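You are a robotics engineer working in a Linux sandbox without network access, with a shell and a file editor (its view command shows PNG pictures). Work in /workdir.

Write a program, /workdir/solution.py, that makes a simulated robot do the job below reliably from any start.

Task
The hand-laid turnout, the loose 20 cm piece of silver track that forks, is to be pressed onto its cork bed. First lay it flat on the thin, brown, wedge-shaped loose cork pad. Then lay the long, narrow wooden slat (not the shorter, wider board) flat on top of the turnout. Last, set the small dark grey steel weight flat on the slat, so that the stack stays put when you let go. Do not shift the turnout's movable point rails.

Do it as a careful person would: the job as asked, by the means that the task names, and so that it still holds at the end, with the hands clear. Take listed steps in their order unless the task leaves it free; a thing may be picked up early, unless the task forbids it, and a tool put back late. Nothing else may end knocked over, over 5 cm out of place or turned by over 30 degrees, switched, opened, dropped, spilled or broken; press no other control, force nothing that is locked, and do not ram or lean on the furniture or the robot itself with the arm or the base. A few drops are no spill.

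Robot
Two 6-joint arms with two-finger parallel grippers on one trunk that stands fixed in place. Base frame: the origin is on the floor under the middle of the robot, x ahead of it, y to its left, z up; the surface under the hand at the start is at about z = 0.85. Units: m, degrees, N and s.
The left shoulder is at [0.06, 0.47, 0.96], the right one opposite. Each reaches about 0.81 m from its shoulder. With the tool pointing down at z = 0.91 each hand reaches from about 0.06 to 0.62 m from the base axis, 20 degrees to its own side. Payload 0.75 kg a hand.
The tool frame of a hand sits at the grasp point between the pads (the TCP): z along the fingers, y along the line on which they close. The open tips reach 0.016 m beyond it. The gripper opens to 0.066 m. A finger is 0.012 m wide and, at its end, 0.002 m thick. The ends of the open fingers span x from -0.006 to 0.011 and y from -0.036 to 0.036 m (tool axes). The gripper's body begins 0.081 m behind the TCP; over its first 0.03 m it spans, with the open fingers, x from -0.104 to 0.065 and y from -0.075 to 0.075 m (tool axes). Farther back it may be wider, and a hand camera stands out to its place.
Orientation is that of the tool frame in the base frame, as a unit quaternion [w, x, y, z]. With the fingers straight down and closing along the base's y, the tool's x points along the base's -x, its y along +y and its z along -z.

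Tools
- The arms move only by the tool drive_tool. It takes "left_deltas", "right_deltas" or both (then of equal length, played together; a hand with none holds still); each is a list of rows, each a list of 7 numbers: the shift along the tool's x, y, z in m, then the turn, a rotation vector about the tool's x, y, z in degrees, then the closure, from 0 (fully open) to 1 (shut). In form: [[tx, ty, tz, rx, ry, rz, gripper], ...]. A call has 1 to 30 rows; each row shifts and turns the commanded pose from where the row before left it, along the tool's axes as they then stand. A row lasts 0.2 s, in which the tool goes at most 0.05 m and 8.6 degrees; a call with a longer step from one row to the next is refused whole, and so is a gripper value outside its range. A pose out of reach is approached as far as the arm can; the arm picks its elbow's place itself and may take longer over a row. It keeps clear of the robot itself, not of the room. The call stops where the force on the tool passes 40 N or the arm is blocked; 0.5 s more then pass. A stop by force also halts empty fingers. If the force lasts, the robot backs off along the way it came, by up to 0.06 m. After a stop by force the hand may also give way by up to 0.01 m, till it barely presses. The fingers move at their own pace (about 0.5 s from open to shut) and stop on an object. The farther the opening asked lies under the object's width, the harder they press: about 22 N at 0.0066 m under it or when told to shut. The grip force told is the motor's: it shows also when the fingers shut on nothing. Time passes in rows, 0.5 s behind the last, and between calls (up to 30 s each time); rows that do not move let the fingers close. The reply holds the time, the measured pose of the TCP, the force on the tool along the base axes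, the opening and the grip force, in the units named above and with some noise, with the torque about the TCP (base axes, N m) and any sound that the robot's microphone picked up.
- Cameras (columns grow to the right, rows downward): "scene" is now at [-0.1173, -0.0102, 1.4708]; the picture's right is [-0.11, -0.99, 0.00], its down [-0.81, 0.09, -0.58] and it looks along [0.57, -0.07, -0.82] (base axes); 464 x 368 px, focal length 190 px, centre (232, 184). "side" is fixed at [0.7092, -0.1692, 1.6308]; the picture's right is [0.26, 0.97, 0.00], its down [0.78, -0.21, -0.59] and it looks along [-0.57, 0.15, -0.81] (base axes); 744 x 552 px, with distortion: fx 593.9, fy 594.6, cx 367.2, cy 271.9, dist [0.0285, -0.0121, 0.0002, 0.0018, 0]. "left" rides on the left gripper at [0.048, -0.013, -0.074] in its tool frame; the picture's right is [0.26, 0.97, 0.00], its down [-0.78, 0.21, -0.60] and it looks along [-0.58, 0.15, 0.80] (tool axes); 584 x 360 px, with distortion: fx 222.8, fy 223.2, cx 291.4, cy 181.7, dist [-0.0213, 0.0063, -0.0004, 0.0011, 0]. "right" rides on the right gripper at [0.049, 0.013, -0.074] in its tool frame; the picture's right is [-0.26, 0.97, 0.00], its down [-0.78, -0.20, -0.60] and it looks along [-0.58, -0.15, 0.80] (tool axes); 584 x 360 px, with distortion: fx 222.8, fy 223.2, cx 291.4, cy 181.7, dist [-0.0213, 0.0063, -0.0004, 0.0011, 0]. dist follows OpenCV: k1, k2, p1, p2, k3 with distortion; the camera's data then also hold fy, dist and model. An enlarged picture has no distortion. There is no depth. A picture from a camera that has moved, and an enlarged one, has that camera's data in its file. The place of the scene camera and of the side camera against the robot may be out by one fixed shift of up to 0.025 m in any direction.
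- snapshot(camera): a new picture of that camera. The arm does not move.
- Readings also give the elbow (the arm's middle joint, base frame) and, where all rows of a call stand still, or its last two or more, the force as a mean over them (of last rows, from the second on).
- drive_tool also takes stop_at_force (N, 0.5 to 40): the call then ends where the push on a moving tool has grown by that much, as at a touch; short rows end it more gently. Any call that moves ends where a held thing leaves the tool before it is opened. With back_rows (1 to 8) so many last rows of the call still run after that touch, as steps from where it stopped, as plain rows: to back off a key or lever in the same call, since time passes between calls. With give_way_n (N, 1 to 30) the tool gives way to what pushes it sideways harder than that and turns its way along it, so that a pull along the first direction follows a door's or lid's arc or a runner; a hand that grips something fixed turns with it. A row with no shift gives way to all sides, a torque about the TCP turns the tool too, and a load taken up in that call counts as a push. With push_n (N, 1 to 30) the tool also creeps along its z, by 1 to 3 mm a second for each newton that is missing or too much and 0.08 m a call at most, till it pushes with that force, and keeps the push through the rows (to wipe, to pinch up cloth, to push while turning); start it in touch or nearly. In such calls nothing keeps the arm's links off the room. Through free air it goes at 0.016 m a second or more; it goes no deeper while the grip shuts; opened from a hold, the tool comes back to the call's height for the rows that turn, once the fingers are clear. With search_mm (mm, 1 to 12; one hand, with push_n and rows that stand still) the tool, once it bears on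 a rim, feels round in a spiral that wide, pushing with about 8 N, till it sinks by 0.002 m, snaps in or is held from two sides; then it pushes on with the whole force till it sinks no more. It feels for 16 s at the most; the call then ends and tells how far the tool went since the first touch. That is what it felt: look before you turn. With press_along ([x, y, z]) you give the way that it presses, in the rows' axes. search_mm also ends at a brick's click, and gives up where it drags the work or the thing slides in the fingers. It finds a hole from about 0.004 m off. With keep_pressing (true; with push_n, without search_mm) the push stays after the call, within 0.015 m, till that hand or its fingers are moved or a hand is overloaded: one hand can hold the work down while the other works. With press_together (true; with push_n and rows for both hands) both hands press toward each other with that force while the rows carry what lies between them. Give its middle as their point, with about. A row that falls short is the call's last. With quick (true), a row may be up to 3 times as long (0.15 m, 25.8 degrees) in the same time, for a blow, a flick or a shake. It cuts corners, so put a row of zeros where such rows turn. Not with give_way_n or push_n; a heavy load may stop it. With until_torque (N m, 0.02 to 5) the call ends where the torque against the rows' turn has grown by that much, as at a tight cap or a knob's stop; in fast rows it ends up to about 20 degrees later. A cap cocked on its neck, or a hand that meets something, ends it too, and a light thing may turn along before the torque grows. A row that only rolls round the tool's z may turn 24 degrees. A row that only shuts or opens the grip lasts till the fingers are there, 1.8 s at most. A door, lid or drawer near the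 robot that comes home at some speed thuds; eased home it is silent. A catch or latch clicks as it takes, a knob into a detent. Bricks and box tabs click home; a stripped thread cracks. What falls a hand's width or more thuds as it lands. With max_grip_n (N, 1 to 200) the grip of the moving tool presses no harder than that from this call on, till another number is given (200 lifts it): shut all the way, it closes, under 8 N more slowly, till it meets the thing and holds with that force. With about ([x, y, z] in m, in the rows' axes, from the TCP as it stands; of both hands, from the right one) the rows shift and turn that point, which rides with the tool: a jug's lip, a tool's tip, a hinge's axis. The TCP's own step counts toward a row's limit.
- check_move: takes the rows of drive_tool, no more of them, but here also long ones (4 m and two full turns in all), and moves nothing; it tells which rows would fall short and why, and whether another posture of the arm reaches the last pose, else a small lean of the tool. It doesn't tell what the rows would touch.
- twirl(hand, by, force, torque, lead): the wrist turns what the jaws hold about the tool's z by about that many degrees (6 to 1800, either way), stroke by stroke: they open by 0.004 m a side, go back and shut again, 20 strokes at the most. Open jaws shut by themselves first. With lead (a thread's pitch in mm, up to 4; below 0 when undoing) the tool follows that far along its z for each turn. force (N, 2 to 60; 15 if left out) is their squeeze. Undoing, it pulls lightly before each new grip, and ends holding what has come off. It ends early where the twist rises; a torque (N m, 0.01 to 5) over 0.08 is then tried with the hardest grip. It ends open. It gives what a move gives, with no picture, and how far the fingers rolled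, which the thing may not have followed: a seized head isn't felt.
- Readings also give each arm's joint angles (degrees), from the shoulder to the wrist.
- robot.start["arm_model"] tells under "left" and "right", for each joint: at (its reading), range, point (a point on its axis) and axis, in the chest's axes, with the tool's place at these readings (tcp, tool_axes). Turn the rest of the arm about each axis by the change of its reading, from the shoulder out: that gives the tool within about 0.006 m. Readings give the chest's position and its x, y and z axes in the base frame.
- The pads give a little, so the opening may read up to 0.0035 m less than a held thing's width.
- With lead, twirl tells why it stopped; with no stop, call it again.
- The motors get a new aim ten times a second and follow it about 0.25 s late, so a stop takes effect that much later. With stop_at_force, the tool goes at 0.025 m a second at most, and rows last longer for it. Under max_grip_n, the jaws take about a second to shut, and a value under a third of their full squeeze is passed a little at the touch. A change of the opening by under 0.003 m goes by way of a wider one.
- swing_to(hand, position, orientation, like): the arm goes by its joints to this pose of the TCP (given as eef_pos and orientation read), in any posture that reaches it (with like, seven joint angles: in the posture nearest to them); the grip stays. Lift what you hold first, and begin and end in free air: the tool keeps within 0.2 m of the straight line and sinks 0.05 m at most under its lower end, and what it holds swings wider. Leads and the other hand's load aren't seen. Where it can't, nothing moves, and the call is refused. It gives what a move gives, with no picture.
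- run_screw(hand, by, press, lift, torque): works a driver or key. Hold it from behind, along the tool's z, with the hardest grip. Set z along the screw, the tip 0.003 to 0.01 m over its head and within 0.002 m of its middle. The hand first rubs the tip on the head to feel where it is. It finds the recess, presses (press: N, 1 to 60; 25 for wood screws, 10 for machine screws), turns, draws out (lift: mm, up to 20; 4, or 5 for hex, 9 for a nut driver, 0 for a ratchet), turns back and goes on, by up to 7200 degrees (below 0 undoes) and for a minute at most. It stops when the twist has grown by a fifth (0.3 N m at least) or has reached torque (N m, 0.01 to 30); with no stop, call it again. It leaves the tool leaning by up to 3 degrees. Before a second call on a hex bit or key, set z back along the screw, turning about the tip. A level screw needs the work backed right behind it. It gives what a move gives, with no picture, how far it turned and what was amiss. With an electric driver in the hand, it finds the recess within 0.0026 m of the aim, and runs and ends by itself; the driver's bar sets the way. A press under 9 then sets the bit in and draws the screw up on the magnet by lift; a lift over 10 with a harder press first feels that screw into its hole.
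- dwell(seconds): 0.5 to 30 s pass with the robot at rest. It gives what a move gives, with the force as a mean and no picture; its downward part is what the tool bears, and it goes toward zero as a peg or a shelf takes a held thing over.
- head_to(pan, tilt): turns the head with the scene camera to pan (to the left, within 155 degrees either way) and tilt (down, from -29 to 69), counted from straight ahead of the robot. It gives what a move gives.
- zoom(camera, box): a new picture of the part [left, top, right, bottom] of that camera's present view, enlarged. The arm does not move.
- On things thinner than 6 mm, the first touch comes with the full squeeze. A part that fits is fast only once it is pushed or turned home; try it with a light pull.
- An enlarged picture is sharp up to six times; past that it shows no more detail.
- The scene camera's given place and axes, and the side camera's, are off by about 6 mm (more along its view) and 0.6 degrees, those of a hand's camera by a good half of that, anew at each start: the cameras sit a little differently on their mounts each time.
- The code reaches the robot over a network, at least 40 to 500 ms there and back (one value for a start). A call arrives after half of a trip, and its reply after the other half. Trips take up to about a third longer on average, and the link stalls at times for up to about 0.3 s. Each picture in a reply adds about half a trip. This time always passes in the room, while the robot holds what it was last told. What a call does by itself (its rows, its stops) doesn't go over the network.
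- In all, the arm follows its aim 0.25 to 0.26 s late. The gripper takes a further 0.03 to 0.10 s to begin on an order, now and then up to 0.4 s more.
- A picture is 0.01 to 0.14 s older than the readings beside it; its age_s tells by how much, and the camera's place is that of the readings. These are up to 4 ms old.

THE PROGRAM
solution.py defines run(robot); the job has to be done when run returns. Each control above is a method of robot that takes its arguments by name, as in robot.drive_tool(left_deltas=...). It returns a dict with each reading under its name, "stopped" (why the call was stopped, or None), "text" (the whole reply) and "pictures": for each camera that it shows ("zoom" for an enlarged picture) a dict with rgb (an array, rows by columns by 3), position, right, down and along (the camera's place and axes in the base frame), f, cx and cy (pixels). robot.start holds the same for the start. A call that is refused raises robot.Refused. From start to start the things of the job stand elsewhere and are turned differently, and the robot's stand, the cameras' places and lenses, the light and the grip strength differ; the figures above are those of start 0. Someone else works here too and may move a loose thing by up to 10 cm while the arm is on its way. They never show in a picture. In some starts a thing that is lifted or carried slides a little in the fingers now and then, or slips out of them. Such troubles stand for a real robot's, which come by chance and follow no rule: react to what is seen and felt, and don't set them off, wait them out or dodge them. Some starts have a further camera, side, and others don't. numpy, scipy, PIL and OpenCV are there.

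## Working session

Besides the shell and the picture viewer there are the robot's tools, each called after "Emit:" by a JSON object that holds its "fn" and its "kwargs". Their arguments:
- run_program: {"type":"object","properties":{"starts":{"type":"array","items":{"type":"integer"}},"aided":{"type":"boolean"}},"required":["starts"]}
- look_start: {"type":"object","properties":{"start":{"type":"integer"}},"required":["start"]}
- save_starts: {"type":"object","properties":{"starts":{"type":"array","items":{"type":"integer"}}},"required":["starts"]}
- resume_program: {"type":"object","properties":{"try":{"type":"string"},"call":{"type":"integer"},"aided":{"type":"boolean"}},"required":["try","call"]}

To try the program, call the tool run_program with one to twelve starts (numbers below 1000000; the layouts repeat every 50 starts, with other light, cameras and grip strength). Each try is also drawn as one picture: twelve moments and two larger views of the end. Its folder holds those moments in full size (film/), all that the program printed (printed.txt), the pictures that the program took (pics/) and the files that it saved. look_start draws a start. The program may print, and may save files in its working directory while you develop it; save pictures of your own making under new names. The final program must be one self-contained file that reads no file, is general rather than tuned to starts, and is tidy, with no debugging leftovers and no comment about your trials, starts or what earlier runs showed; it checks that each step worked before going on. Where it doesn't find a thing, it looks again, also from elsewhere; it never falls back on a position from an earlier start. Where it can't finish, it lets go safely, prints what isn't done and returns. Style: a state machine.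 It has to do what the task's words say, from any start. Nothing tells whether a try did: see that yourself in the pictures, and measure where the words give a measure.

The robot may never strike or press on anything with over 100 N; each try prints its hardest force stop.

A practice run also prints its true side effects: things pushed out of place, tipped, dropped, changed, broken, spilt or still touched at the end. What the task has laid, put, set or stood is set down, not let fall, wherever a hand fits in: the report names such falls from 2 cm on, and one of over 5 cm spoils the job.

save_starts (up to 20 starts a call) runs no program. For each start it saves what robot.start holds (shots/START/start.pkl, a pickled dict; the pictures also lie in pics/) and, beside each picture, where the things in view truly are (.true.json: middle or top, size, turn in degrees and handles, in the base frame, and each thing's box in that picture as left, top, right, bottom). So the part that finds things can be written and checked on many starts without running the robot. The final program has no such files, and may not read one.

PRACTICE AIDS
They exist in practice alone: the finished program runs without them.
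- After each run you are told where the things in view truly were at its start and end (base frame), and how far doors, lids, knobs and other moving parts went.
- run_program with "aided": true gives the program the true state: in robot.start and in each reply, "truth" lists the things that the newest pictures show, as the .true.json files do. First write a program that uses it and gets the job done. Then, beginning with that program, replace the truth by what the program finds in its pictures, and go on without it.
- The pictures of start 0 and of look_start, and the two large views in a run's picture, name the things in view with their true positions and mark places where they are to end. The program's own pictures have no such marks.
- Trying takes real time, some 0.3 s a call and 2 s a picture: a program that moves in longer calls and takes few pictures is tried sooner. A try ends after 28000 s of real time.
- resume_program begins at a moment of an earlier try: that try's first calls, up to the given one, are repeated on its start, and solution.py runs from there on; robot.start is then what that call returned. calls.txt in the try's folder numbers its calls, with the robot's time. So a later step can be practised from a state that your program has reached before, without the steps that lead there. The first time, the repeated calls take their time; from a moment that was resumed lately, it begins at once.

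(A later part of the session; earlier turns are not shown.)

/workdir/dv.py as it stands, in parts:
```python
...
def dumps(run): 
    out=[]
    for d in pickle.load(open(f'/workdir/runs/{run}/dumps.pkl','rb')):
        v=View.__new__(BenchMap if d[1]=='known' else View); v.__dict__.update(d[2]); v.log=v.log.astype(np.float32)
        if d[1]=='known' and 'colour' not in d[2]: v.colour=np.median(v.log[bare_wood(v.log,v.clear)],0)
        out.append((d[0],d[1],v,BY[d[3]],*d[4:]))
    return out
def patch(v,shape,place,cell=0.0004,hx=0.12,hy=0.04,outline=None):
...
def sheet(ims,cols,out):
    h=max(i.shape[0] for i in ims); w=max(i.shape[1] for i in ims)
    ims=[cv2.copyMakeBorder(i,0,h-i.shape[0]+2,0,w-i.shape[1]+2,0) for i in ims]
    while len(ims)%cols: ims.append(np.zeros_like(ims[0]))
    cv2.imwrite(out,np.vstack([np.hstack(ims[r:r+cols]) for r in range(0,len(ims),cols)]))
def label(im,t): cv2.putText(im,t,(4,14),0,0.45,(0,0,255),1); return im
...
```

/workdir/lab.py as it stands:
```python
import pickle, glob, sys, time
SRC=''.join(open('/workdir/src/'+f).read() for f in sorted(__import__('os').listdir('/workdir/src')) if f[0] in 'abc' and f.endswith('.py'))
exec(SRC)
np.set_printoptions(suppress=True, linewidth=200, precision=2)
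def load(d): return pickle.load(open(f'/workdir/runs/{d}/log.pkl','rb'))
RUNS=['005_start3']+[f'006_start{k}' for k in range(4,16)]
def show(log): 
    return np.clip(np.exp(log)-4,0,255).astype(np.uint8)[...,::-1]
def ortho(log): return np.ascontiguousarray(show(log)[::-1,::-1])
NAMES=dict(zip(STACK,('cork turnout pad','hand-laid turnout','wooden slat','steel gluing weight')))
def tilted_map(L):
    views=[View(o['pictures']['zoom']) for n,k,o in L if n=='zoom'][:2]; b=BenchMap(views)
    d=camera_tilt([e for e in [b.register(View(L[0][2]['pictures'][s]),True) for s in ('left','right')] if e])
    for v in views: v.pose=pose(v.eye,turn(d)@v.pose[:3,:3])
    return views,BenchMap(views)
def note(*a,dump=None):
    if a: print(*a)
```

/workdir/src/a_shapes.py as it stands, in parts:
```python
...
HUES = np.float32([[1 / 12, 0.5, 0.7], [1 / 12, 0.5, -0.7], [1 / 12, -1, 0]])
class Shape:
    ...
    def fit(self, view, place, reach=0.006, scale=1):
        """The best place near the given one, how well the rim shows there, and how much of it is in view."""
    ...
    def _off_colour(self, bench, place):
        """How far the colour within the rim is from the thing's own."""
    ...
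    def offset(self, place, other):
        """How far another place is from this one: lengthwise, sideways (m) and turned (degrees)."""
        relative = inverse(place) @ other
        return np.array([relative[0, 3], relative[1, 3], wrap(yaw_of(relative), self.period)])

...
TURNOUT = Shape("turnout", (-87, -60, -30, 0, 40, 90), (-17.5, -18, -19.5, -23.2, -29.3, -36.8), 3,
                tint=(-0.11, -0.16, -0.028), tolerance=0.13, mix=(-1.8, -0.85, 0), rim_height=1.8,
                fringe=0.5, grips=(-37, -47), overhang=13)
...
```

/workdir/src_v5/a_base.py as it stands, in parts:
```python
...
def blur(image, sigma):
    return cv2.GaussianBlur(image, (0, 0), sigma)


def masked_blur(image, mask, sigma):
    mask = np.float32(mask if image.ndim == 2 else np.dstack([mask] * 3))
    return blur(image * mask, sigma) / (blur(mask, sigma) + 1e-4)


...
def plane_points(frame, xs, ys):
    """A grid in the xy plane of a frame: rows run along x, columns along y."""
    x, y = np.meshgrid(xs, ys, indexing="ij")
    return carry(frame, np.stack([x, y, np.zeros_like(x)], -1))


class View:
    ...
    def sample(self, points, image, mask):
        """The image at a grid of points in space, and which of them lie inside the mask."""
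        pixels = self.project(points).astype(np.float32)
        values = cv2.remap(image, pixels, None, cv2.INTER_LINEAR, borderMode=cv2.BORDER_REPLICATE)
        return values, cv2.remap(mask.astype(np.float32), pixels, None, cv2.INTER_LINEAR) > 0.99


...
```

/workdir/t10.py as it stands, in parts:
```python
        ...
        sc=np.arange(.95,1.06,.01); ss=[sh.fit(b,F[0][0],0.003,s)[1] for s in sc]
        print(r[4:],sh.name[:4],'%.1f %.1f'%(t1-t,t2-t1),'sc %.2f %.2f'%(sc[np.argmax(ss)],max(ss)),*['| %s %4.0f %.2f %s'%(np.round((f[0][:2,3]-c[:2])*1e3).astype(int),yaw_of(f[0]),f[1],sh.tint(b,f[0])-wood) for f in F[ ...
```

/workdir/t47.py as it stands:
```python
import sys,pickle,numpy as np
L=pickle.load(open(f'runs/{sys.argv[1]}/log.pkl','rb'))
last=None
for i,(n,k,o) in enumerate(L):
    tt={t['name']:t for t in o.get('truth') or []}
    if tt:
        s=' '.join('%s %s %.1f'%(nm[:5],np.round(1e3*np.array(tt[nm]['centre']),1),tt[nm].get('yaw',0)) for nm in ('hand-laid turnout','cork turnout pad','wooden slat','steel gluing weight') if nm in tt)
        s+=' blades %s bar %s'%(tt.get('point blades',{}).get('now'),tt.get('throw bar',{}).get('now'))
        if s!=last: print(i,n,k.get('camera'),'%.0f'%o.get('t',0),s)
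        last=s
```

Emit:
{"fn": "run_program", "kwargs": {"starts": [52,67,75,77], "aided": true}}

```text
start 52: the program ran to its end; ended at 560 s after 298 calls; force stops 0; side effects: none; picture: runs/017_start52/film.png
truly, at the start (base frame, m): hand-laid turnout middle [0.359, -0.06, 0.851], turned -90.0 degrees; cork turnout pad middle [0.307, -0.247, 0.851], turned -102.0 degrees; wooden slat middle [0.454, 0.108, 0.852], turned -75.0 degrees; steel gluing weight middle [0.369, 0.104, 0.86], turned 73.0 degrees; point blades middle [0.326, -0.052, 0.852], turned to 0.0 degrees (shut 0.0, open 1.0); throw bar middle [0.273, -0.048, 0.851], slid to 0.0 (shut 0.0, open 0.002); basswood tie board middle [0.522, -0.38, 0.851], turned -90.0 degrees; needle file middle [0.629, -0.088, 0.851], turned -55.0 degrees; art brush middle [0.39, -0.535, 0.855], turned -2.0 degrees; sanding block middle [0.535, 0.275, 0.865], turned -86.0 degrees; scrap of sandpaper middle [0.62, 0.026, 0.852]; glue spreader middle [0.61, 0.08, 0.852], turned -90.0 degrees; tie stain jar lid middle [0.39, -0.61, 0.895], turned -90.0 degrees; black plastic chip middle [0.727, -0.098, 0.851], turned -90.0 degrees; tie stain jar middle [0.39, -0.61, 0.874], turned -90.0 degrees; yellow foam shim middle [0.721, -0.041, 0.851], turned -90.0 degrees
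truly, at the end (base frame, m): hand-laid turnout middle [0.295, -0.243, 0.854], turned 175.0 degrees; cork turnout pad middle [0.305, -0.244, 0.851], turned -103.0 degrees; wooden slat middle [0.302, -0.242, 0.858], turned -98.0 degrees; steel gluing weight middle [0.302, -0.243, 0.87], turned 81.0 degrees; point blades middle [0.306, -0.211, 0.855], turned to 0.0 degrees (shut 0.0, open 1.0); throw bar middle [0.314, -0.159, 0.854], slid to 0.0 (shut 0.0, open 0.002); art brush middle [0.39, -0.535, 0.855], turned -2.0 degrees; tie stain jar lid middle [0.39, -0.61, 0.895], turned -90.0 degrees; tie stain jar middle [0.39, -0.61, 0.874], turned -90.0 degrees; basswood tie board middle [0.522, -0.38, 0.851], turned -90.0 degrees; sanding block middle [0.535, 0.275, 0.865], turned -86.0 degrees; pencil middle [0.515, 0.5, 0.854], turned -87.0 degrees; teaspoon middle [0.29, -0.65, 0.857], turned -85.0 degrees; spool of solder middle [0.598, 0.38, 0.866], turned -90.0 degrees; tumbler middle [0.49, -0.65, 0.896], turned -90.0 degrees; paper cup middle [0.39, -0.74, 0.906], turned -90.0 degrees
truly, parts that move: point blades turns from 0 (shut) to 1 (open) degrees: 0 at the start, 0 to 0 on the way, 0 at the end; throw bar slides from 0 (shut) to 2 (open) mm: 0 at the start, 0 to 0 on the way, 0 at the end; nippers handle turns from 0 (shut) to 56 (open) degrees: -0 at the start, -0 to -0 on the way, -0 at the end
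approach: the turnout is not where it was
transport: INJECT
transport: INJECT
Done: turnout on the cork pad, slat on the turnout, weight on the slat.

start 67: the program ran to its end; ended at 722 s after 367 calls; force stops 0; side effects: none; picture: runs/017_start67/film.png
truly, at the start (base frame, m): hand-laid turnout middle [0.359, -0.06, 0.851], turned -90.0 degrees; cork turnout pad middle [0.466, -0.208, 0.851], turned -73.0 degrees; wooden slat middle [0.401, 0.143, 0.852], turned -116.0 degrees; steel gluing weight middle [0.391, -0.013, 0.86], turned -5.0 degrees; point blades middle [0.326, -0.052, 0.852], turned to 0.0 degrees (shut 0.0, open 1.0); throw bar middle [0.273, -0.048, 0.851], slid to 0.0 (shut 0.0, open 0.002); basswood tie board middle [0.522, -0.38, 0.851], turned -90.0 degrees; needle file middle [0.629, -0.088, 0.851], turned -55.0 degrees; sanding block middle [0.535, 0.275, 0.865], turned -86.0 degrees; scrap of sandpaper middle [0.62, 0.026, 0.852]; glue spreader middle [0.61, 0.08, 0.852], turned -90.0 degrees; art brush middle [0.39, -0.535, 0.855], turned -2.0 degrees; track cleaning block middle [0.615, 0.28, 0.859], turned -82.0 degrees; white styrene chip middle [0.712, -0.053, 0.851], turned -90.0 degrees
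truly, at the end (base frame, m): hand-laid turnout middle [0.467, -0.211, 0.854], turned -152.0 degrees; cork turnout pad middle [0.469, -0.205, 0.851], turned -72.0 degrees; wooden slat middle [0.467, -0.204, 0.858], turned 114.0 degrees; steel gluing weight middle [0.469, -0.207, 0.87], turned -66.0 degrees; art brush middle [0.39, -0.535, 0.855], turned -2.0 degrees; tie stain jar lid middle [0.39, -0.61, 0.895], turned -90.0 degrees; basswood tie board middle [0.522, -0.38, 0.851], turned -90.0 degrees; tie stain jar middle [0.39, -0.61, 0.874], turned -90.0 degrees; point blades middle [0.459, -0.178, 0.855], turned to 0.0 degrees (shut 0.0, open 1.0); sanding block middle [0.535, 0.275, 0.865], turned -86.0 degrees; pencil middle [0.515, 0.5, 0.854], turned -87.0 degrees; teaspoon middle [0.29, -0.65, 0.857], turned -85.0 degrees; spool of solder middle [0.598, 0.38, 0.866], turned -90.0 degrees; tumbler middle [0.49, -0.65, 0.896], turned -90.0 degrees; paper cup middle [0.39, -0.74, 0.906], turned -90.0 degrees
truly, parts that move: point blades turns from 0 (shut) to 1 (open) degrees: 0 at the start, 0 to 0 on the way, 0 at the end; throw bar slides from 0 (shut) to 2 (open) mm: 0 at the start, 0 to 0 on the way, 0 at the end; nippers handle turns from 0 (shut) to 56 (open) degrees: -0 at the start, -0 to -0 on the way, -0 at the end
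transport: INJECT
transport: INJECT
transport: right arm: stopped in row 6 (right hand): the held thing left the tool; the commanded pose is now the measured one
transport: right arm: stopped in row 4 (right hand): the held thing left the tool; the commanded pose is now the measured one
Done: turnout on the cork pad, slat on the turnout, weight on the slat.

start 75: the program ran to its end; ended at 566 s after 339 calls; force stops 0; side effects: none; picture: runs/017_start75/film.png
truly, at the start (base frame, m): hand-laid turnout middle [0.359, -0.06, 0.851], turned -90.0 degrees; cork turnout pad middle [0.444, -0.234, 0.851], turned 135.0 degrees; wooden slat middle [0.375, 0.107, 0.852], turned 1.0 degrees; steel gluing weight middle [0.347, -0.001, 0.86], turned -73.0 degrees; point blades middle [0.326, -0.052, 0.852], turned to 0.0 degrees (shut 0.0, open 1.0); throw bar middle [0.273, -0.049, 0.851], slid to 0.0 (shut 0.0, open 0.002); sanding block middle [0.535, 0.275, 0.865], turned -86.0 degrees; glue spreader middle [0.61, 0.08, 0.852], turned -90.0 degrees; scrap of sandpaper middle [0.62, 0.026, 0.852]; needle file middle [0.629, -0.089, 0.851], turned -55.0 degrees; track cleaning block middle [0.615, 0.28, 0.859], turned -82.0 degrees; dried glue flake middle [0.626, -0.116, 0.85], turned -90.0 degrees; basswood tie board middle [0.522, -0.38, 0.851], turned -90.0 degrees; nippers handle middle [0.724, 0.12, 0.857], turned to -0.0 degrees (shut 0.0, open 56.0); white styrene chip middle [0.712, -0.053, 0.851], turned -90.0 degrees; spool of solder middle [0.598, 0.38, 0.866], turned -90.0 degrees
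truly, at the end (base frame, m): hand-laid turnout middle [0.455, -0.225, 0.854], turned 53.0 degrees; cork turnout pad middle [0.447, -0.234, 0.851], turned 136.0 degrees; wooden slat middle [0.45, -0.23, 0.858], turned -40.0 degrees; steel gluing weight middle [0.451, -0.229, 0.87], turned 140.0 degrees; art brush middle [0.39, -0.535, 0.855], turned -2.0 degrees; tie stain jar lid middle [0.39, -0.61, 0.895], turned -90.0 degrees; point blades middle [0.476, -0.251, 0.855], turned to -0.0 degrees (shut 0.0, open 1.0); tie stain jar middle [0.39, -0.61, 0.874], turned -90.0 degrees; basswood tie board middle [0.522, -0.38, 0.851], turned -90.0 degrees; sanding block middle [0.535, 0.275, 0.865], turned -86.0 degrees; pencil middle [0.515, 0.5, 0.854], turned -87.0 degrees; teaspoon middle [0.29, -0.65, 0.857], turned -85.0 degrees; offcut of ties middle [0.565, 0.46, 0.851], turned -75.0 degrees; spool of solder middle [0.598, 0.38, 0.866], turned -90.0 degrees; tumbler middle [0.49, -0.65, 0.896], turned -90.0 degrees; offcut of ties middle [0.58, 0.495, 0.851], turned -35.0 degrees
truly, parts that move: point blades turns from 0 (shut) to 1 (open) degrees: 0 at the start, 0 to 0 on the way, -0 at the end; throw bar slides from 0 (shut) to 2 (open) mm: 0 at the start, 0 to 0 on the way, 0 at the end; nippers handle turns from 0 (shut) to 56 (open) degrees: -0 at the start, -0 to -0 on the way, -0 at the end
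grasp: right arm: stopped in row 6 (right hand): the held thing left the tool; the commanded pose is now the measured one
grasp: right arm: stopped in row 6 (right hand): the held thing left the tool; the commanded pose is now the measured one
transport: INJECT
transport: INJECT
Done: turnout on the cork pad, slat on the turnout, weight on the slat.

start 77: the program ran to its end; ended at 650 s after 353 calls; force stops 0; side effects: none; picture: runs/017_start77/film.png
truly, at the start (base frame, m): hand-laid turnout middle [0.409, -0.06, 0.851], turned -90.0 degrees; cork turnout pad middle [0.323, -0.267, 0.851], turned 81.0 degrees; wooden slat middle [0.462, 0.09, 0.852], turned 140.0 degrees; steel gluing weight middle [0.313, 0.125, 0.86], turned 97.0 degrees; throw bar middle [0.323, -0.049, 0.851], slid to 0.0 (shut 0.0, open 0.002); point blades middle [0.376, -0.052, 0.852], turned to 0.0 degrees (shut 0.0, open 1.0); sanding block middle [0.585, 0.275, 0.865], turned -86.0 degrees; basswood tie board middle [0.572, -0.38, 0.851], turned -90.0 degrees; glue spreader middle [0.66, 0.08, 0.852], turned -90.0 degrees
truly, at the end (base frame, m): hand-laid turnout middle [0.34, -0.266, 0.854], turned -1.0 degrees; cork turnout pad middle [0.329, -0.266, 0.851], turned 82.0 degrees; wooden slat middle [0.333, -0.267, 0.858], turned 88.0 degrees; steel gluing weight middle [0.333, -0.265, 0.87], turned 88.0 degrees; throw bar middle [0.327, -0.352, 0.854], slid to 0.0 (shut 0.0, open 0.002); point blades middle [0.331, -0.3, 0.855], turned to 0.0 degrees (shut 0.0, open 1.0); art brush middle [0.44, -0.535, 0.855], turned -2.0 degrees; tie stain jar lid middle [0.44, -0.61, 0.895], turned -90.0 degrees; tie stain jar middle [0.44, -0.61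, 0.874], turned -90.0 degrees; basswood tie board middle [0.572, -0.38, 0.851], turned -90.0 degrees; teaspoon middle [0.34, -0.65, 0.857], turned -85.0 degrees; sanding block middle [0.585, 0.275, 0.865], turned -86.0 degrees; pencil middle [0.565, 0.5, 0.854], turned -87.0 degrees
truly, parts that move: throw bar slides from 0 (shut) to 2 (open) mm: 0 at the start, 0 to 0 on the way, 0 at the end; point blades turns from 0 (shut) to 1 (open) degrees: 0 at the start, 0 to 0 on the way, 0 at the end; nippers handle turns from 0 (shut) to 56 (open) degrees: -0 at the start, -0 to -0 on the way, -0 at the end
grasp: the turnout is not properly between the fingers
transport: INJECT
transport: INJECT
Done: turnout on the cork pad, slat on the turnout, weight on the slat.
```

```bash
cd /workdir; python3 sm.py 017; python3 t49.py 017; for s in 52 67 75 77; do echo == $s; grep -e PLAN -e TROUBLE -e landed -e INJECT -e "in fingers" -e look_around -e "registration" runs/017_start$s/trace.txt | cut -c1-130; done; sed -n 1,45p runs/017_start52/trace.txt
```

```text
017_start52 calls 299 carries 9 T(0 1.0 1 z854) S(-2 -0.5 0 z858) W(1 0.1 -1 z870) padmove 4 blades 0.0/0.0 | 26 the turnout is not where it was; 161 INJECT; 162 INJECT | regfail 0 
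017_start67 calls 368 carries 10 T(4 7.0 3 z854) S(-6 -4.3 -1 z858) W(-4 -0.6 0 z870) padmove 4 blades 0.0/0.0 | 182 INJECT; 183 INJECT; 256 right arm: stopped in row 6 (right hand): the held thing lef; 290 right arm: stopped in row 4 (right hand): the held thing lef | regfail 0 
017_start75 calls 340 carries 10 T(-0 -1.0 0 z854) S(1 -0.2 0 z858) W(0 1.4 0 z870) padmove 3 blades -0.0/0.0 | 74 right arm: stopped in row 6 (right hand): the held thing lef; 160 right arm: stopped in row 6 (right hand): the held thing lef; 221 INJECT; 222 INJECT | regfail 0 
017_start77 calls 354 carries 10 T(1 0.1 0 z854) S(-1 -0.3 2 z858) W(2 0.1 0 z870) padmove 6 blades 0.0/0.0 | 112 the turnout is not properly between the fingers; 203 INJECT; 204 INJECT | regfail 0 
017_start52 | s p0 bias 0.5 tilt 0 contact 0.4 end 0.4/0.7 lat +0.0
017_start67 | s p-8 bias -3.2 tilt 1 contact -0.0 end -0.0/1.8 lat +0.0
017_start75 | s p0 bias -1.5 tilt 0 contact -0.4 end -0.4/-0.1 lat +0.0
017_start77 | s p0 bias -3.6 tilt 1 contact -0.0 end -0.0/-0.4 lat +0.0
== 52
  8   4.9 INJECT hide
  8   4.9 look_around
 22  60.8 INJECT drag
 22  60.8 PLAN turnout right offset -0.037 flip 0 pitch 16 spot [ 0.37 -0.03  0.85] 0 cost 47.1
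 26  68.1 TROUBLE the turnout is not where it was
 31  74.9 PLAN turnout right offset -0.037 flip 180 pitch 0 seat [ 0.3  -0.24  0.85] -98 cost 1.3
 59 128.1    landed [ 5.36 -1.02  0.49] [-0.13  0.02  4.84]
 64 134.4 PLAN turnout right offset -0.037 flip 180 pitch 0 spot [ 0.44 -0.18  0.85] -105 cost 19.3
 98 196.9    landed [-0.17  0.03 -0.56] [ 0.12 -0.14 -0.07]
103 203.5 PLAN turnout right offset -0.037 flip 180 pitch 0 seat [ 0.3  -0.24  0.85] -99 cost 0.1
134 258.9    landed [0.78 1.35 0.24] [0.15 0.1  0.15]
139 265.5 PLAN slat left offset 0.0 flip 180 pitch 0 spot [ 0.3  -0.01  0.85] 90 cost 8.2
161 311.6 TROUBLE INJECT
162 312.8 TROUBLE INJECT
171 325.6    landed [0.4  1.21 1.26] [ 0.2   0.08 -0.13]
176 331.3 PLAN slat left offset 0.0 flip 180 pitch 8 spot [ 0.31 -0.02  0.85] 90 cost 9.2
203 388.0    landed [ 1.05 -0.82  0.23] [-0.28 -0.16  0.07]
208 393.8 PLAN slat right offset 0.0 flip 0 pitch 0 seat [ 0.3  -0.24  0.86] 81 cost 0.1
230 437.8    landed [0.39 0.19 3.4 ] [-0.05 -0.03  0.11]
235 444.1 PLAN weight left offset 0.0 flip 180 pitch 0 spot [0.32 0.   0.85] 75 cost 8.4
253 480.9    in fingers 1.0 0.7 0.79
256 486.2    in fingers 0.5 -0.7 0.90
262 496.4    landed [1.24 0.25 2.47] [-0.09 -0.15  0.02]
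267 502.2 PLAN weight right offset 0.0 flip 0 pitch 0 seat [ 0.3  -0.24  0.86] 81 cost 0.2
283 533.3    in fingers -0.5 0.3 0.87
285 539.3    in fingers 0.5 3.5 0.79
285 539.3 INJECT lean [ 4.06 -4.42  0.  ]
288 544.5    in fingers 0.5 0.7 0.82
289 547.6 INJECT lean [ 4.05 -4.43  0.  ]
293 552.7    landed [0.47 0.56 2.55] [ 4.23 -4.28 -0.3 ]
== 67
  8   4.9 INJECT hide
  8   4.9 look_around
 20  53.3 INJECT drag
 20  53.3 PLAN turnout right offset -0.037 flip 0 pitch -16 spot [ 0.37 -0.07  0.85] 0 cost 47.5
 46  90.3    landed [0.22 0.49 0.69] [ 0.03 -0.21  0.03]
 51  95.9 PLAN turnout right offset -0.037 flip 0 pitch 0 seat [ 0.46 -0.22  0.85] -70 cost 0.9
 78 143.8    landed [ 5.66  2.92 -0.5 ] [ 0.11 -0.1   5.22]
 83 149.2 look_around
 89 170.0 PLAN turnout right offset -0.037 flip 180 pitch 0 spot [ 0.32 -0.25  0.85] -60 cost 19.8
117 214.2    landed [ 0.31 -0.01  0.68] [-0.09  0.01  0.  ]
122 220.7 PLAN turnout right offset -0.037 flip 180 pitch 0 seat [ 0.46 -0.21  0.85] -70 cost 0.4
153 275.3    landed [1.34 0.22 0.64] [-0.11 -0.15  0.26]
158 281.0 look_around
164 299.5 PLAN slat left offset 0.0 flip 180 pitch 0 spot [0.31 0.   0.85] 90 cost 9.1
182 333.8 TROUBLE INJECT
183 334.9 TROUBLE INJECT
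190 344.4    landed [-0.91 -0.19  0.43] [0.09 0.02 0.11]
195 350.0 look_around
201 368.0 PLAN slat left offset 0.0 flip 0 pitch 0 spot [ 0.3  -0.01  0.85] -75 cost 9.7
224 411.1    landed [0.33 1.11 0.51] [0.24 0.02 0.04]
229 416.7 look_around
235 438.6 PLAN slat right offset 0.0 flip 180 pitch 0 seat [ 0.46 -0.21  0.86] -70 cost 0.5
256 476.4 TROUBLE right arm: stopped in row 6 (right hand): the held thing left the tool; the commanded pose is now the measured o
261 482.5 look_around
275 532.5 PLAN slat right offset 0.0 flip 0 pitch 0 seat [ 0.46 -0.21  0.86] 110 cost 11.6
290 563.9 TROUBLE right arm: stopped in row 4 (right hand): the held thing left the tool; the commanded pose is now the measured o
295 570.3 look_around
307 614.5 PLAN slat right offset 0.0 flip 0 pitch -8 seat [ 0.46 -0.21  0.86] 110 cost 12.6
334 663.7    landed [-1.38  0.16  2.98] [-0.06  0.25 -0.14]
339 670.3 PLAN weight right offset 0.0 flip 0 pitch 8 seat [ 0.46 -0.21  0.86] -66 cost 2.2
354 700.1    in fingers 0.5 0.5 0.76
356 704.9    in fingers -0.5 -0.5 0.80
356 704.9 INJECT lean [ 3.16 -5.1  -0.  ]
359 710.1    in fingers 0.0 0.3 0.80
360 713.2 INJECT lean [ 3.16 -5.1  -0.  ]
362 715.4    landed [ 0.27 -0.37  2.72] [ 3.12 -4.89 -0.33]
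== 75
  8   4.7 INJECT hide
  8   4.7 look_around
 20  52.0 INJECT drag
 20  52.0 PLAN turnout right offset -0.037 flip 0 pitch -16 spot [ 0.35 -0.08  0.85] 0 cost 49.2
 51  96.5    landed [ 1.06 -0.27  0.31] [-0.08  0.11 -0.06]
 56 102.2 PLAN turnout right offset -0.037 flip 0 pitch 0 seat [ 0.44 -0.23  0.85] 139 cost 1.5
 74 133.3 TROUBLE right arm: stopped in row 6 (right hand): the held thing left the tool; the commanded pose is now the measured o
 79 138.2 PLAN turnout right offset -0.037 flip 180 pitch 0 seat [ 0.44 -0.23  0.85] 139 cost 1.7
106 192.2    landed [-3.54 -4.78  0.05] [ 0.13 -0.08  5.01]
111 197.6 PLAN turnout right offset -0.037 flip 180 pitch 0 spot [ 0.47 -0.17  0.85] 150 cost 19.7
141 243.8    landed [-0.62 -0.3   0.66] [-0.18  0.18 -0.12]
146 249.6 PLAN turnout right offset -0.037 flip 180 pitch 0 seat [ 0.44 -0.23  0.85] 140 cost 0.3
160 275.7 TROUBLE right arm: stopped in row 6 (right hand): the held thing left the tool; the commanded pose is now the measured o
165 280.9 PLAN turnout right offset -0.037 flip 180 pitch 0 seat [ 0.44 -0.23  0.85] 140 cost 2.3
194 326.2    landed [0.98 1.29 0.33] [ 0.07 -0.13 -0.11]
199 331.5 PLAN slat left offset 0.0 flip 0 pitch 0 spot [ 0.28 -0.01  0.85] -90 cost 9.5
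221 369.1 TROUBLE INJECT
222 370.2 TROUBLE INJECT
230 380.3    landed [-0.55 -0.35 -0.23] [-0.   -0.13  0.26]
235 385.2 PLAN slat left offset 0.0 flip 180 pitch 0 spot [ 0.28 -0.01  0.85] 90 cost 10.4
269 449.0    landed [-0.31  1.48  0.17] [0.28 0.21 0.03]
274 454.7 PLAN slat right offset 0.0 flip 0 pitch 0 seat [ 0.44 -0.23  0.86] -40 cost 0.7
302 506.1    landed [-0.77  0.12  2.67] [0.28 0.23 0.06]
307 511.0 PLAN weight right offset 0.0 flip 0 pitch 0 seat [ 0.44 -0.23  0.86] -40 cost 0.9
325 542.4    in fingers -1.0 1.5 0.81
327 549.6    in fingers 0.0 2.3 0.81
327 549.6 INJECT lean [ 3.18 -5.09  0.  ]
330 554.2    in fingers 0.5 0.3 0.81
331 556.9 INJECT lean [ 3.19 -5.08  0.  ]
334 560.4    landed [ 0.05 -0.06  2.74] [ 3.37 -4.95  0.31]
== 77
  8   5.1 INJECT hide
  8   5.1 look_around
 22  60.1 INJECT drag
 22  60.1 PLAN turnout right offset -0.037 flip 0 pitch 16 spot [ 0.43 -0.07  0.85] 0 cost 47.4
 53 105.3    landed [-0.58 -0.16  0.22] [-0.04  0.01 -0.07]
 58 111.0 PLAN turnout right offset -0.037 flip 0 pitch 0 seat [ 0.33 -0.28  0.85] 84 cost 0.6
 83 157.4    landed [-6.5  -0.38  0.13] [-0.05  0.11  4.69]
 88 163.0 PLAN turnout right offset -0.037 flip 0 pitch 0 spot [ 0.42 -0.17  0.85] 90 cost 19.5
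112 209.5 TROUBLE the turnout is not properly between the fingers
117 215.1 PLAN turnout right offset -0.037 flip 180 pitch 0 spot [ 0.47 -0.18  0.85] 90 cost 20.2
139 261.1    landed [ 2.31 -0.27  0.12] [ 0.1  -0.43 -0.36]
144 266.8 look_around
150 285.5 PLAN turnout right offset -0.037 flip 180 pitch 0 seat [ 0.33 -0.28  0.85] 85 cost 0.9
180 338.2    landed [-0.35  0.26  0.69] [0.13 0.16 0.05]
185 343.9 PLAN slat left offset 0.0 flip 180 pitch 8 spot [ 0.36 -0.03  0.85] 105 cost 9.3
203 383.7 TROUBLE INJECT
204 384.9 TROUBLE INJECT
211 395.0    landed [0.15 0.63 0.4 ] [-0.08  0.02  0.23]
216 400.6 PLAN slat left offset 0.0 flip 180 pitch 0 spot [ 0.34 -0.02  0.85] 90 cost 9.4
244 454.7    landed [-0.65  0.51  0.48] [0.07 0.02 0.04]
249 460.7 PLAN slat right offset 0.0 flip 0 pitch 0 seat [ 0.33 -0.28  0.86] 85 cost 0.2
282 523.5    landed [ 1.08 -0.49  2.98] [ 0.08 -0.14 -0.34]
287 529.1 PLAN weight left offset 0.0 flip 180 pitch 0 spot [ 0.34 -0.02  0.85] 105 cost 16.2
304 563.8    in fingers 1.0 0.3 0.80
307 569.5    in fingers 0.0 0.3 0.91
315 582.0    landed [-0.69 -0.5  -0.09] [-0.04  0.1   0.18]
320 588.0 PLAN weight right offset 0.0 flip 0 pitch 0 seat [ 0.33 -0.28  0.86] 87 cost 0.2
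336 620.6    in fingers -1.5 2.0 0.87
338 627.2    in fingers 0.0 0.0 0.82
338 627.2 INJECT lean [ 3.54 -4.84 -0.  ]
341 632.4    in fingers -0.5 -0.7 0.82
343 636.8 INJECT lean [ 3.53 -4.85  0.  ]
348 643.3    landed [0.9  0.37 2.72] [ 3.85 -4.87 -0.04]
  0   0.0 prepare
  6   4.9    find turnout (array([365. , -52.5, 850. ]), np.float64(-3.2)) 0.80
  6   4.9    find slat (array([462.12, 111.28, 850.  ]), np.float64(104.9)) 0.77
  6   4.9 calibrated [True, True] [-0.    0.14  0.  ] 1.015
  6   4.9 survey
  8   4.9    find weight (array([367.06, 104.68, 850.  ]), np.float64(72.4)) 0.89
  8   4.9    find slat (array([453.75, 109.14, 850.  ]), np.float64(104.9)) 0.80
  8   4.9    find turnout (array([356.4 , -51.57, 850.  ]), np.float64(-3.1)) 0.85
  8   4.9    find cork pad (array([ 301.65, -244.79,  850.  ]), np.float64(-98.4)) 0.82
  8   4.9 INJECT hide
  8   4.9 look_around
 10  29.0    look [ 1.16 -2.53 -1.12] [ 0.14  0.23 -0.14] False
 10  29.0    find slat (array([453.52, 108.71, 850.  ]), np.float64(105.2)) 0.79
 10  29.0    find cork pad None 0.66
 12  34.4    look [ 0.11  0.59 -0.25] [-0.03  0.02 -0.03] False
 12  34.4    find cork pad None 0.66
 14  38.6    look [ 0.32 -0.2   0.08] [-0.    0.07  0.08] False
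 14  38.6    find cork pad None 0.66
 16  43.6    look [ 0.18 -0.07 -0.2 ] [-0.07 -0.14 -0.09] False
 16  43.6    find cork pad None 0.66
 19  50.8    look [-0.04 -0.82 -0.03] [ 0.07 -0.17 -0.15] False
 19  50.8    find cork pad None 0.66
 21  55.6    look [ 0.79 -0.07  0.97] [0.05 0.23 0.06] False
 21  55.6    find cork pad (array([ 302.35, -244.85,  850.  ]), np.float64(-98.2)) 0.84
 22  60.8 decide
 22  60.8 INJECT drag
 22  60.8 PLAN turnout right offset -0.037 flip 0 pitch 16 spot [ 0.37 -0.03  0.85] 0 cost 47.1
 22  60.8 approach
 24  64.3    look [0.4  0.54 0.13] [ 0.05 -0.09  0.16] False
 24  64.3    confirm turnout [-0.3   0.    0.04] score 0.89 share 0.84
 26  68.1    look [-0.01  0.22 -0.11] [-0.02 -0.09 -0.06] False
 26  68.1    confirm turnout [ 7.43 -5.93  3.13] score 0.23 share 1.00
 26  68.1 TROUBLE the turnout is not where it was
 26  68.1 recover
 26  68.1 let_go
 29  74.9 survey
 31  74.9    find weight (array([367.06, 104.68, 850.  ]), np.float64(72.4)) 0.90
 31  74.9    find slat (array([453.84, 109.26, 850.  ]), np.float64(105.1)) 0.80
 31  74.9    find turnout (array([439.21, -65.39, 850.  ]), np.float64(-4.3)) 0.86
 31  74.9    find cork pad (array([ 301.65, -244.79,  850.  ]), np.float64(-98.4)) 0.82
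 31  74.9 decide
 31  74.9 PLAN turnout right offset -0.037 flip 180 pitch 0 seat [ 0.3  -0.24  0.85] -98 cost 1.3
 31  74.9 approach
 33  86.4    look [-1.01 -0.24  0.11] [0.01 0.23 0.17] False
 33  86.4    confirm turnout [1.42 0.07 0.08] score 0.84 share 0.51
```

```bash
cd /workdir; awk '$1>=78' runs/017_start67/trace.txt | grep -e find -e PLAN -e confirm -e TROUBLE -e look_around -e landed| sed 's/np.float64//; s/array//' | cut -c1-110 | head -100; python3 t47.py 017_start67 | awk '$1>70{print $1,$6,$7,$8,$9,$10,$11,$12,$13,$14,$15,$16,$17,$18,$19,$20,$21}' | awk '{k=$2$3$4$5$6$7$8$9$10$11; if(k!=l)print; l=k}' | tail -32
```

```text
 78 143.8    landed [ 5.66  2.92 -0.5 ] [ 0.11 -0.1   5.22]
 83 149.2    find weight (([386.9 , -18.25, 850.  ]), (-5.3)) 0.91
 83 149.2    find slat (([400.34, 138.34, 850.  ]), (63.0)) 0.89
 83 149.2    find turnout None 0.66
 83 149.2    find cork pad None 0.66
 83 149.2 look_around
 85 156.4    find turnout None 0.66
 85 156.4    find cork pad None 0.66
 87 162.7    find turnout (([ 462.14, -210.88,  853.  ]), (-64.4)) 0.70
 87 162.7    find cork pad None 0.66
 89 170.0 PLAN turnout right offset -0.037 flip 180 pitch 0 spot [ 0.32 -0.25  0.85] -60 cost 19.8
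 91 174.9    confirm turnout [ 3.22 -0.9  -0.17] score 0.82 share 0.54
 93 179.3    confirm turnout [-1.2  -0.9   0.21] score 0.77 share 0.54
117 214.2    landed [ 0.31 -0.01  0.68] [-0.09  0.01  0.  ]
122 220.7    find weight (([386.9 , -18.25, 850.  ]), (-5.3)) 0.91
122 220.7    find slat (([400.34, 138.34, 850.  ]), (63.0)) 0.90
122 220.7    find turnout (([ 325.76, -253.36,  850.  ]), (-60.3)) 0.76
122 220.7    find cork pad (([ 459.69, -213.47,  850.  ]), (-70.1)) 0.91
122 220.7 PLAN turnout right offset -0.037 flip 180 pitch 0 seat [ 0.46 -0.21  0.85] -70 cost 0.4
124 228.8    confirm turnout [0.9  0.07 0.17] score 0.86 share 0.55
126 232.6    confirm turnout [ 1.65 -0.    0.17] score 0.86 share 0.52
144 261.9    confirm cork pad [ 3.6  -0.15 -0.07] score 0.95 share 0.47
153 275.3    landed [1.34 0.22 0.64] [-0.11 -0.15  0.26]
158 281.0    find weight (([386.9 , -18.25, 850.  ]), (-5.3)) 0.91
158 281.0    find slat (([400.34, 138.34, 850.  ]), (63.0)) 0.89
158 281.0    find turnout None 0.66
158 281.0    find cork pad None 0.66
158 281.0 look_around
160 287.5    find turnout None 0.66
160 287.5    find cork pad None 0.66
162 292.6    find turnout (([ 460.01, -211.15,  853.  ]), (-70.3)) 0.70
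162 292.6    find cork pad None 0.66
164 299.5 PLAN slat left offset 0.0 flip 180 pitch 0 spot [0.31 0.   0.85] 90 cost 9.1
166 309.3    confirm slat [-0.52  0.52 -0.05] score 0.88 share 0.74
168 312.9    confirm slat [-1.05  0.52  0.  ] score 0.90 share 0.73
182 333.8 TROUBLE INJECT
183 334.9 TROUBLE INJECT
190 344.4    landed [-0.91 -0.19  0.43] [0.09 0.02 0.11]
195 350.0    find weight (([386.9 , -18.25, 850.  ]), (-5.3)) 0.91
195 350.0    find slat (([379.15, 147.55, 850.  ]), (62.5)) 0.86
195 350.0    find turnout None 0.66
195 350.0    find cork pad None 0.66
195 350.0 look_around
197 356.9    find turnout None 0.66
197 356.9    find cork pad None 0.66
199 362.3    find turnout (([ 460.91, -213.37,  853.  ]), (-70.1)) 0.73
199 362.3    find cork pad None 0.66
201 368.0 PLAN slat left offset 0.0 flip 0 pitch 0 spot [ 0.3  -0.01  0.85] -75 cost 9.7
203 376.1    confirm slat [-0.45  0.52 -0.05] score 0.84 share 0.74
205 380.3    confirm slat [ 0.83  0.82 -0.26] score 0.83 share 0.73
224 411.1    landed [0.33 1.11 0.51] [0.24 0.02 0.04]
229 416.7    find weight (([386.9 , -18.25, 850.  ]), (-5.3)) 0.91
229 416.7    find slat (([301.02,  -7.69, 850.  ]), (-75.0)) 0.87
229 416.7    find turnout None 0.66
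229 416.7    find cork pad None 0.66
229 416.7 look_around
231 423.9    find turnout None 0.66
231 423.9    find cork pad None 0.66
233 430.7    find turnout (([ 460.48, -212.41,  853.  ]), (-70.2)) 0.70
233 430.7    find cork pad None 0.66
235 438.6 PLAN slat right offset 0.0 flip 180 pitch 0 seat [ 0.46 -0.21  0.86] -70 cost 0.5
237 443.9    confirm slat [-0.53 -0.6   0.1 ] score 0.91 share 0.78
239 448.2    confirm slat [-0.98 -0.83 -0.26] score 0.90 share 0.75
255 472.6    confirm turnout [ 3.07 -2.1  -0.47] score 0.69 share 0.52
256 476.4 TROUBLE right arm: stopped in row 6 (right hand): the held thing left the tool; the commanded pose i
261 482.5    find weight (([386.9 , -18.25, 850.  ]), (-5.3)) 0.91
261 482.5    find slat (([ 494.31, -198.66,  850.  ]), (117.7)) 0.74
261 482.5    find turnout None 0.66
261 482.5    find cork pad None 0.66
261 482.5 look_around
263 490.1    find turnout None 0.66
263 490.1    find cork pad None 0.66
265 496.9    find turnout None 0.66
265 496.9    find cork pad None 0.66
267 503.3    find turnout None 0.66
267 503.3    find cork pad None 0.66
269 509.7    find turnout None 0.66
269 509.7    find cork pad None 0.66
272 518.2    find turnout None 0.66
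272 518.2    find cork pad None 0.66
274 525.2    find turnout (([ 460.83, -214.93,  853.  ]), (-69.8)) 0.74
274 525.2    find cork pad None 0.66
275 532.5 PLAN slat right offset 0.0 flip 0 pitch 0 seat [ 0.46 -0.21  0.86] 110 cost 11.6
277 542.8    confirm slat [6.15 2.62 0.67] score 0.90 share 0.80
279 546.9    confirm slat [ 7.42 -0.23 -0.26] score 0.88 share 0.78
290 563.9 TROUBLE right arm: stopped in row 4 (right hand): the held thing left the tool; the commanded pose i
295 570.3    find weight (([386.9 , -18.25, 850.  ]), (-5.3)) 0.91
295 570.3    find slat (([ 497.05, -195.63,  850.  ]), (116.2)) 0.84
295 570.3    find turnout None 0.66
295 570.3    find cork pad None 0.66
295 570.3 look_around
297 577.9    find turnout None 0.66
297 577.9    find cork pad None 0.66
299 584.9    find turnout None 0.66
299 584.9    find cork pad None 0.66
301 591.7    find turnout None 0.66
301 591.7    find cork pad None 0.66
303 598.6    find turnout None 0.66
303 598.6    find cork pad None 0.66
306 607.6    find turnout (([ 464.05, -215.97,  850.  ]), (-67.9)) 0.69
113 [ 326. -253. 856.] -147.0 cork [ 468. -206. 851.] -73.0 woode [401. 143. 852.] -116.0
114 [ 326. -253. 854.] -147.0 cork [ 468. -206. 851.] -73.0 woode [401. 143. 852.] -116.0
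115 [ 326. -253. 853.] -147.0 cork [ 468. -206. 851.] -73.0 woode [401. 143. 852.] -116.0
116 [ 326. -254. 852.] -147.0 cork [ 468. -206. 851.] -73.0 woode [401. 143. 852.] -116.0
117 [ 326. -253. 851.] -147.0 cork [ 468. -206. 851.] -73.0 woode [401. 143. 852.] -116.0
139 [ 325. -254. 851.] -146.0 cork [ 468. -206. 851.] -73.0 woode [401. 143. 852.] -116.0
140 [ 326. -254. 851.] -147.0 cork [ 468. -206. 851.] -73.0 woode [401. 143. 852.] -116.0
141 [ 327. -256. 875.] -146.0 cork [ 468. -206. 851.] -73.0 woode [401. 143. 852.] -116.0
143 [ 422. -255. 872.] -157.0 cork [ 468. -206. 851.] -73.0 woode [401. 143. 852.] -116.0
145 [ 458. -215. 876.] -157.0 cork [ 468. -206. 851.] -73.0 woode [401. 143. 852.] -116.0
146 [ 457. -214. 863.] -157.0 cork [ 468. -206. 851.] -73.0 woode [401. 143. 852.] -116.0
148 [ 460. -213. 859.] -157.0 cork [ 468. -206. 851.] -73.0 woode [401. 143. 852.] -116.0
149 [ 459. -214. 856.] -157.0 cork [ 468. -206. 851.] -73.0 woode [401. 143. 852.] -116.0
150 [ 460. -214. 856.] -157.0 cork [ 468. -206. 851.] -73.0 woode [401. 143. 852.] -116.0
151 [ 460. -214. 855.] -157.0 cork [ 468. -206. 851.] -73.0 woode [401. 143. 852.] -116.0
152 [ 461. -214. 855.] -157.0 cork [ 468. -206. 851.] -73.0 woode [401. 143. 852.] -116.0
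154 [ 461. -214. 854.] -157.0 cork [ 469. -206. 852.] -73.0 woode [401. 143. 852.] -116.0
155 [ 461. -214. 854.] -157.0 cork [ 468. -206. 851.] -73.0 woode [401. 143. 852.] -116.0
256 [ 461. -214. 854.] -156.0 cork [ 468. -206. 851.] -73.0 woode [ 495. -191. 854.]
282 [ 462. -213. 854.] -156.0 cork [ 468. -206. 851.] -73.0 woode [ 496. -191. 854.]
283 [ 463. -213. 854.] -156.0 cork [ 468. -206. 851.] -73.0 woode [ 496. -191. 854.]
285 [ 464. -212. 854.] -156.0 cork [ 468. -206. 851.] -73.0 woode [ 497. -190. 854.]
286 [ 470. -209. 861.] -155.0 cork [ 471. -205. 857.] -72.0 woode [ 498. -190. 854.]
287 [ 470. -210. 860.] -155.0 cork [ 470. -205. 856.] -72.0 woode [ 498. -190. 855.]
288 [ 467. -211. 854.] -155.0 cork [ 469. -206. 851.] -72.0 woode [ 498. -190. 874.]
290 [ 462. -214. 854.] -154.0 cork [ 469. -206. 851.] -72.0 woode [ 500. -189. 852.]
315 [ 464. -212. 854.] -154.0 cork [ 471. -205. 851.] -72.0 woode [ 500. -189. 852.]
316 [ 464. -212. 854.] -154.0 cork [ 472. -204. 851.] -72.0 woode [ 500. -189. 852.]
317 [ 464. -212. 854.] -154.0 cork [ 471. -205. 851.] -72.0 woode [ 500. -189. 852.]
318 [ 469. -211. 854.] -152.0 cork [ 471. -205. 851.] -72.0 woode [ 500. -189. 852.]
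319 [ 468. -211. 854.] -152.0 cork [ 470. -205. 851.] -72.0 woode [ 500. -189. 852.]
321 [ 467. -211. 854.] -152.0 cork [ 469. -205. 851.] -72.0 woode [ 500. -189. 852.]
```

```bash
cd /workdir; cat > t55.py <<'E'
from dv import *
import lab
ims=[]
for a in sys.argv[1:]:
    run,calls=a.split(':')
    for d in dumps(run):
        if str(d[0]) in calls.split(',') and d[1]=='known' and d[3] is TURNOUT and d[4] is not None:
            v,shape,place=d[2:5]; p,sc,sh=shape.fit(v,place)
            print(run,d[0],shape.offset(place,p)*(1e3,1e3,1),'%.2f %.2f'%(sc,sh),'%.3f'%shape._off_colour(v,p))
            im=patch(v,shape,place,outline=[(p,(0,255,0))])
            cell=0.0004; xs,ys=np.arange(-.12,.12,cell),np.arange(-.04,.04,cell)
            col,seen=v.sample(plane_points(place@shape.face,xs,ys),blur(v.log@HUES,.3),v.clear); sh=masked_blur(col@np.float32(shape.mix),seen,.0012/cell)
            sh=np.clip((sh-np.percentile(sh,2))*255/1.0,0,255).astype(np.uint8).T[::-1]
            ims+= [label(patch(v,shape,place),'%s %d %.2f'%(run,d[0],sc)),im,np.dstack([sh]*3)]
sheet(ims,3,'v/a.png')
E
python3 t55.py 017_start67:83,158,162,261,295 017_start77:144 016_start17:40 016_start2:40
```

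```text
017_start67 83 [ 2.62 -3.   -0.3 ] 0.70 1.00 0.140
017_start67 158 [ 3.38 -2.18 -0.21] 0.75 1.00 0.141
017_start67 162 [-2.32 -0.22 -0.47] 0.80 0.32 0.027
017_start67 261 [ 2.85 -0.07  0.34] 0.72 0.93 0.133
017_start67 295 [2.62 1.05 2.54] 0.73 1.00 0.136
017_start77 144 [ 5.03  1.5  -0.25] 0.63 1.00 0.074
016_start2 40 [ 5.32 -2.7  -0.17] 0.80 1.00 0.042
```

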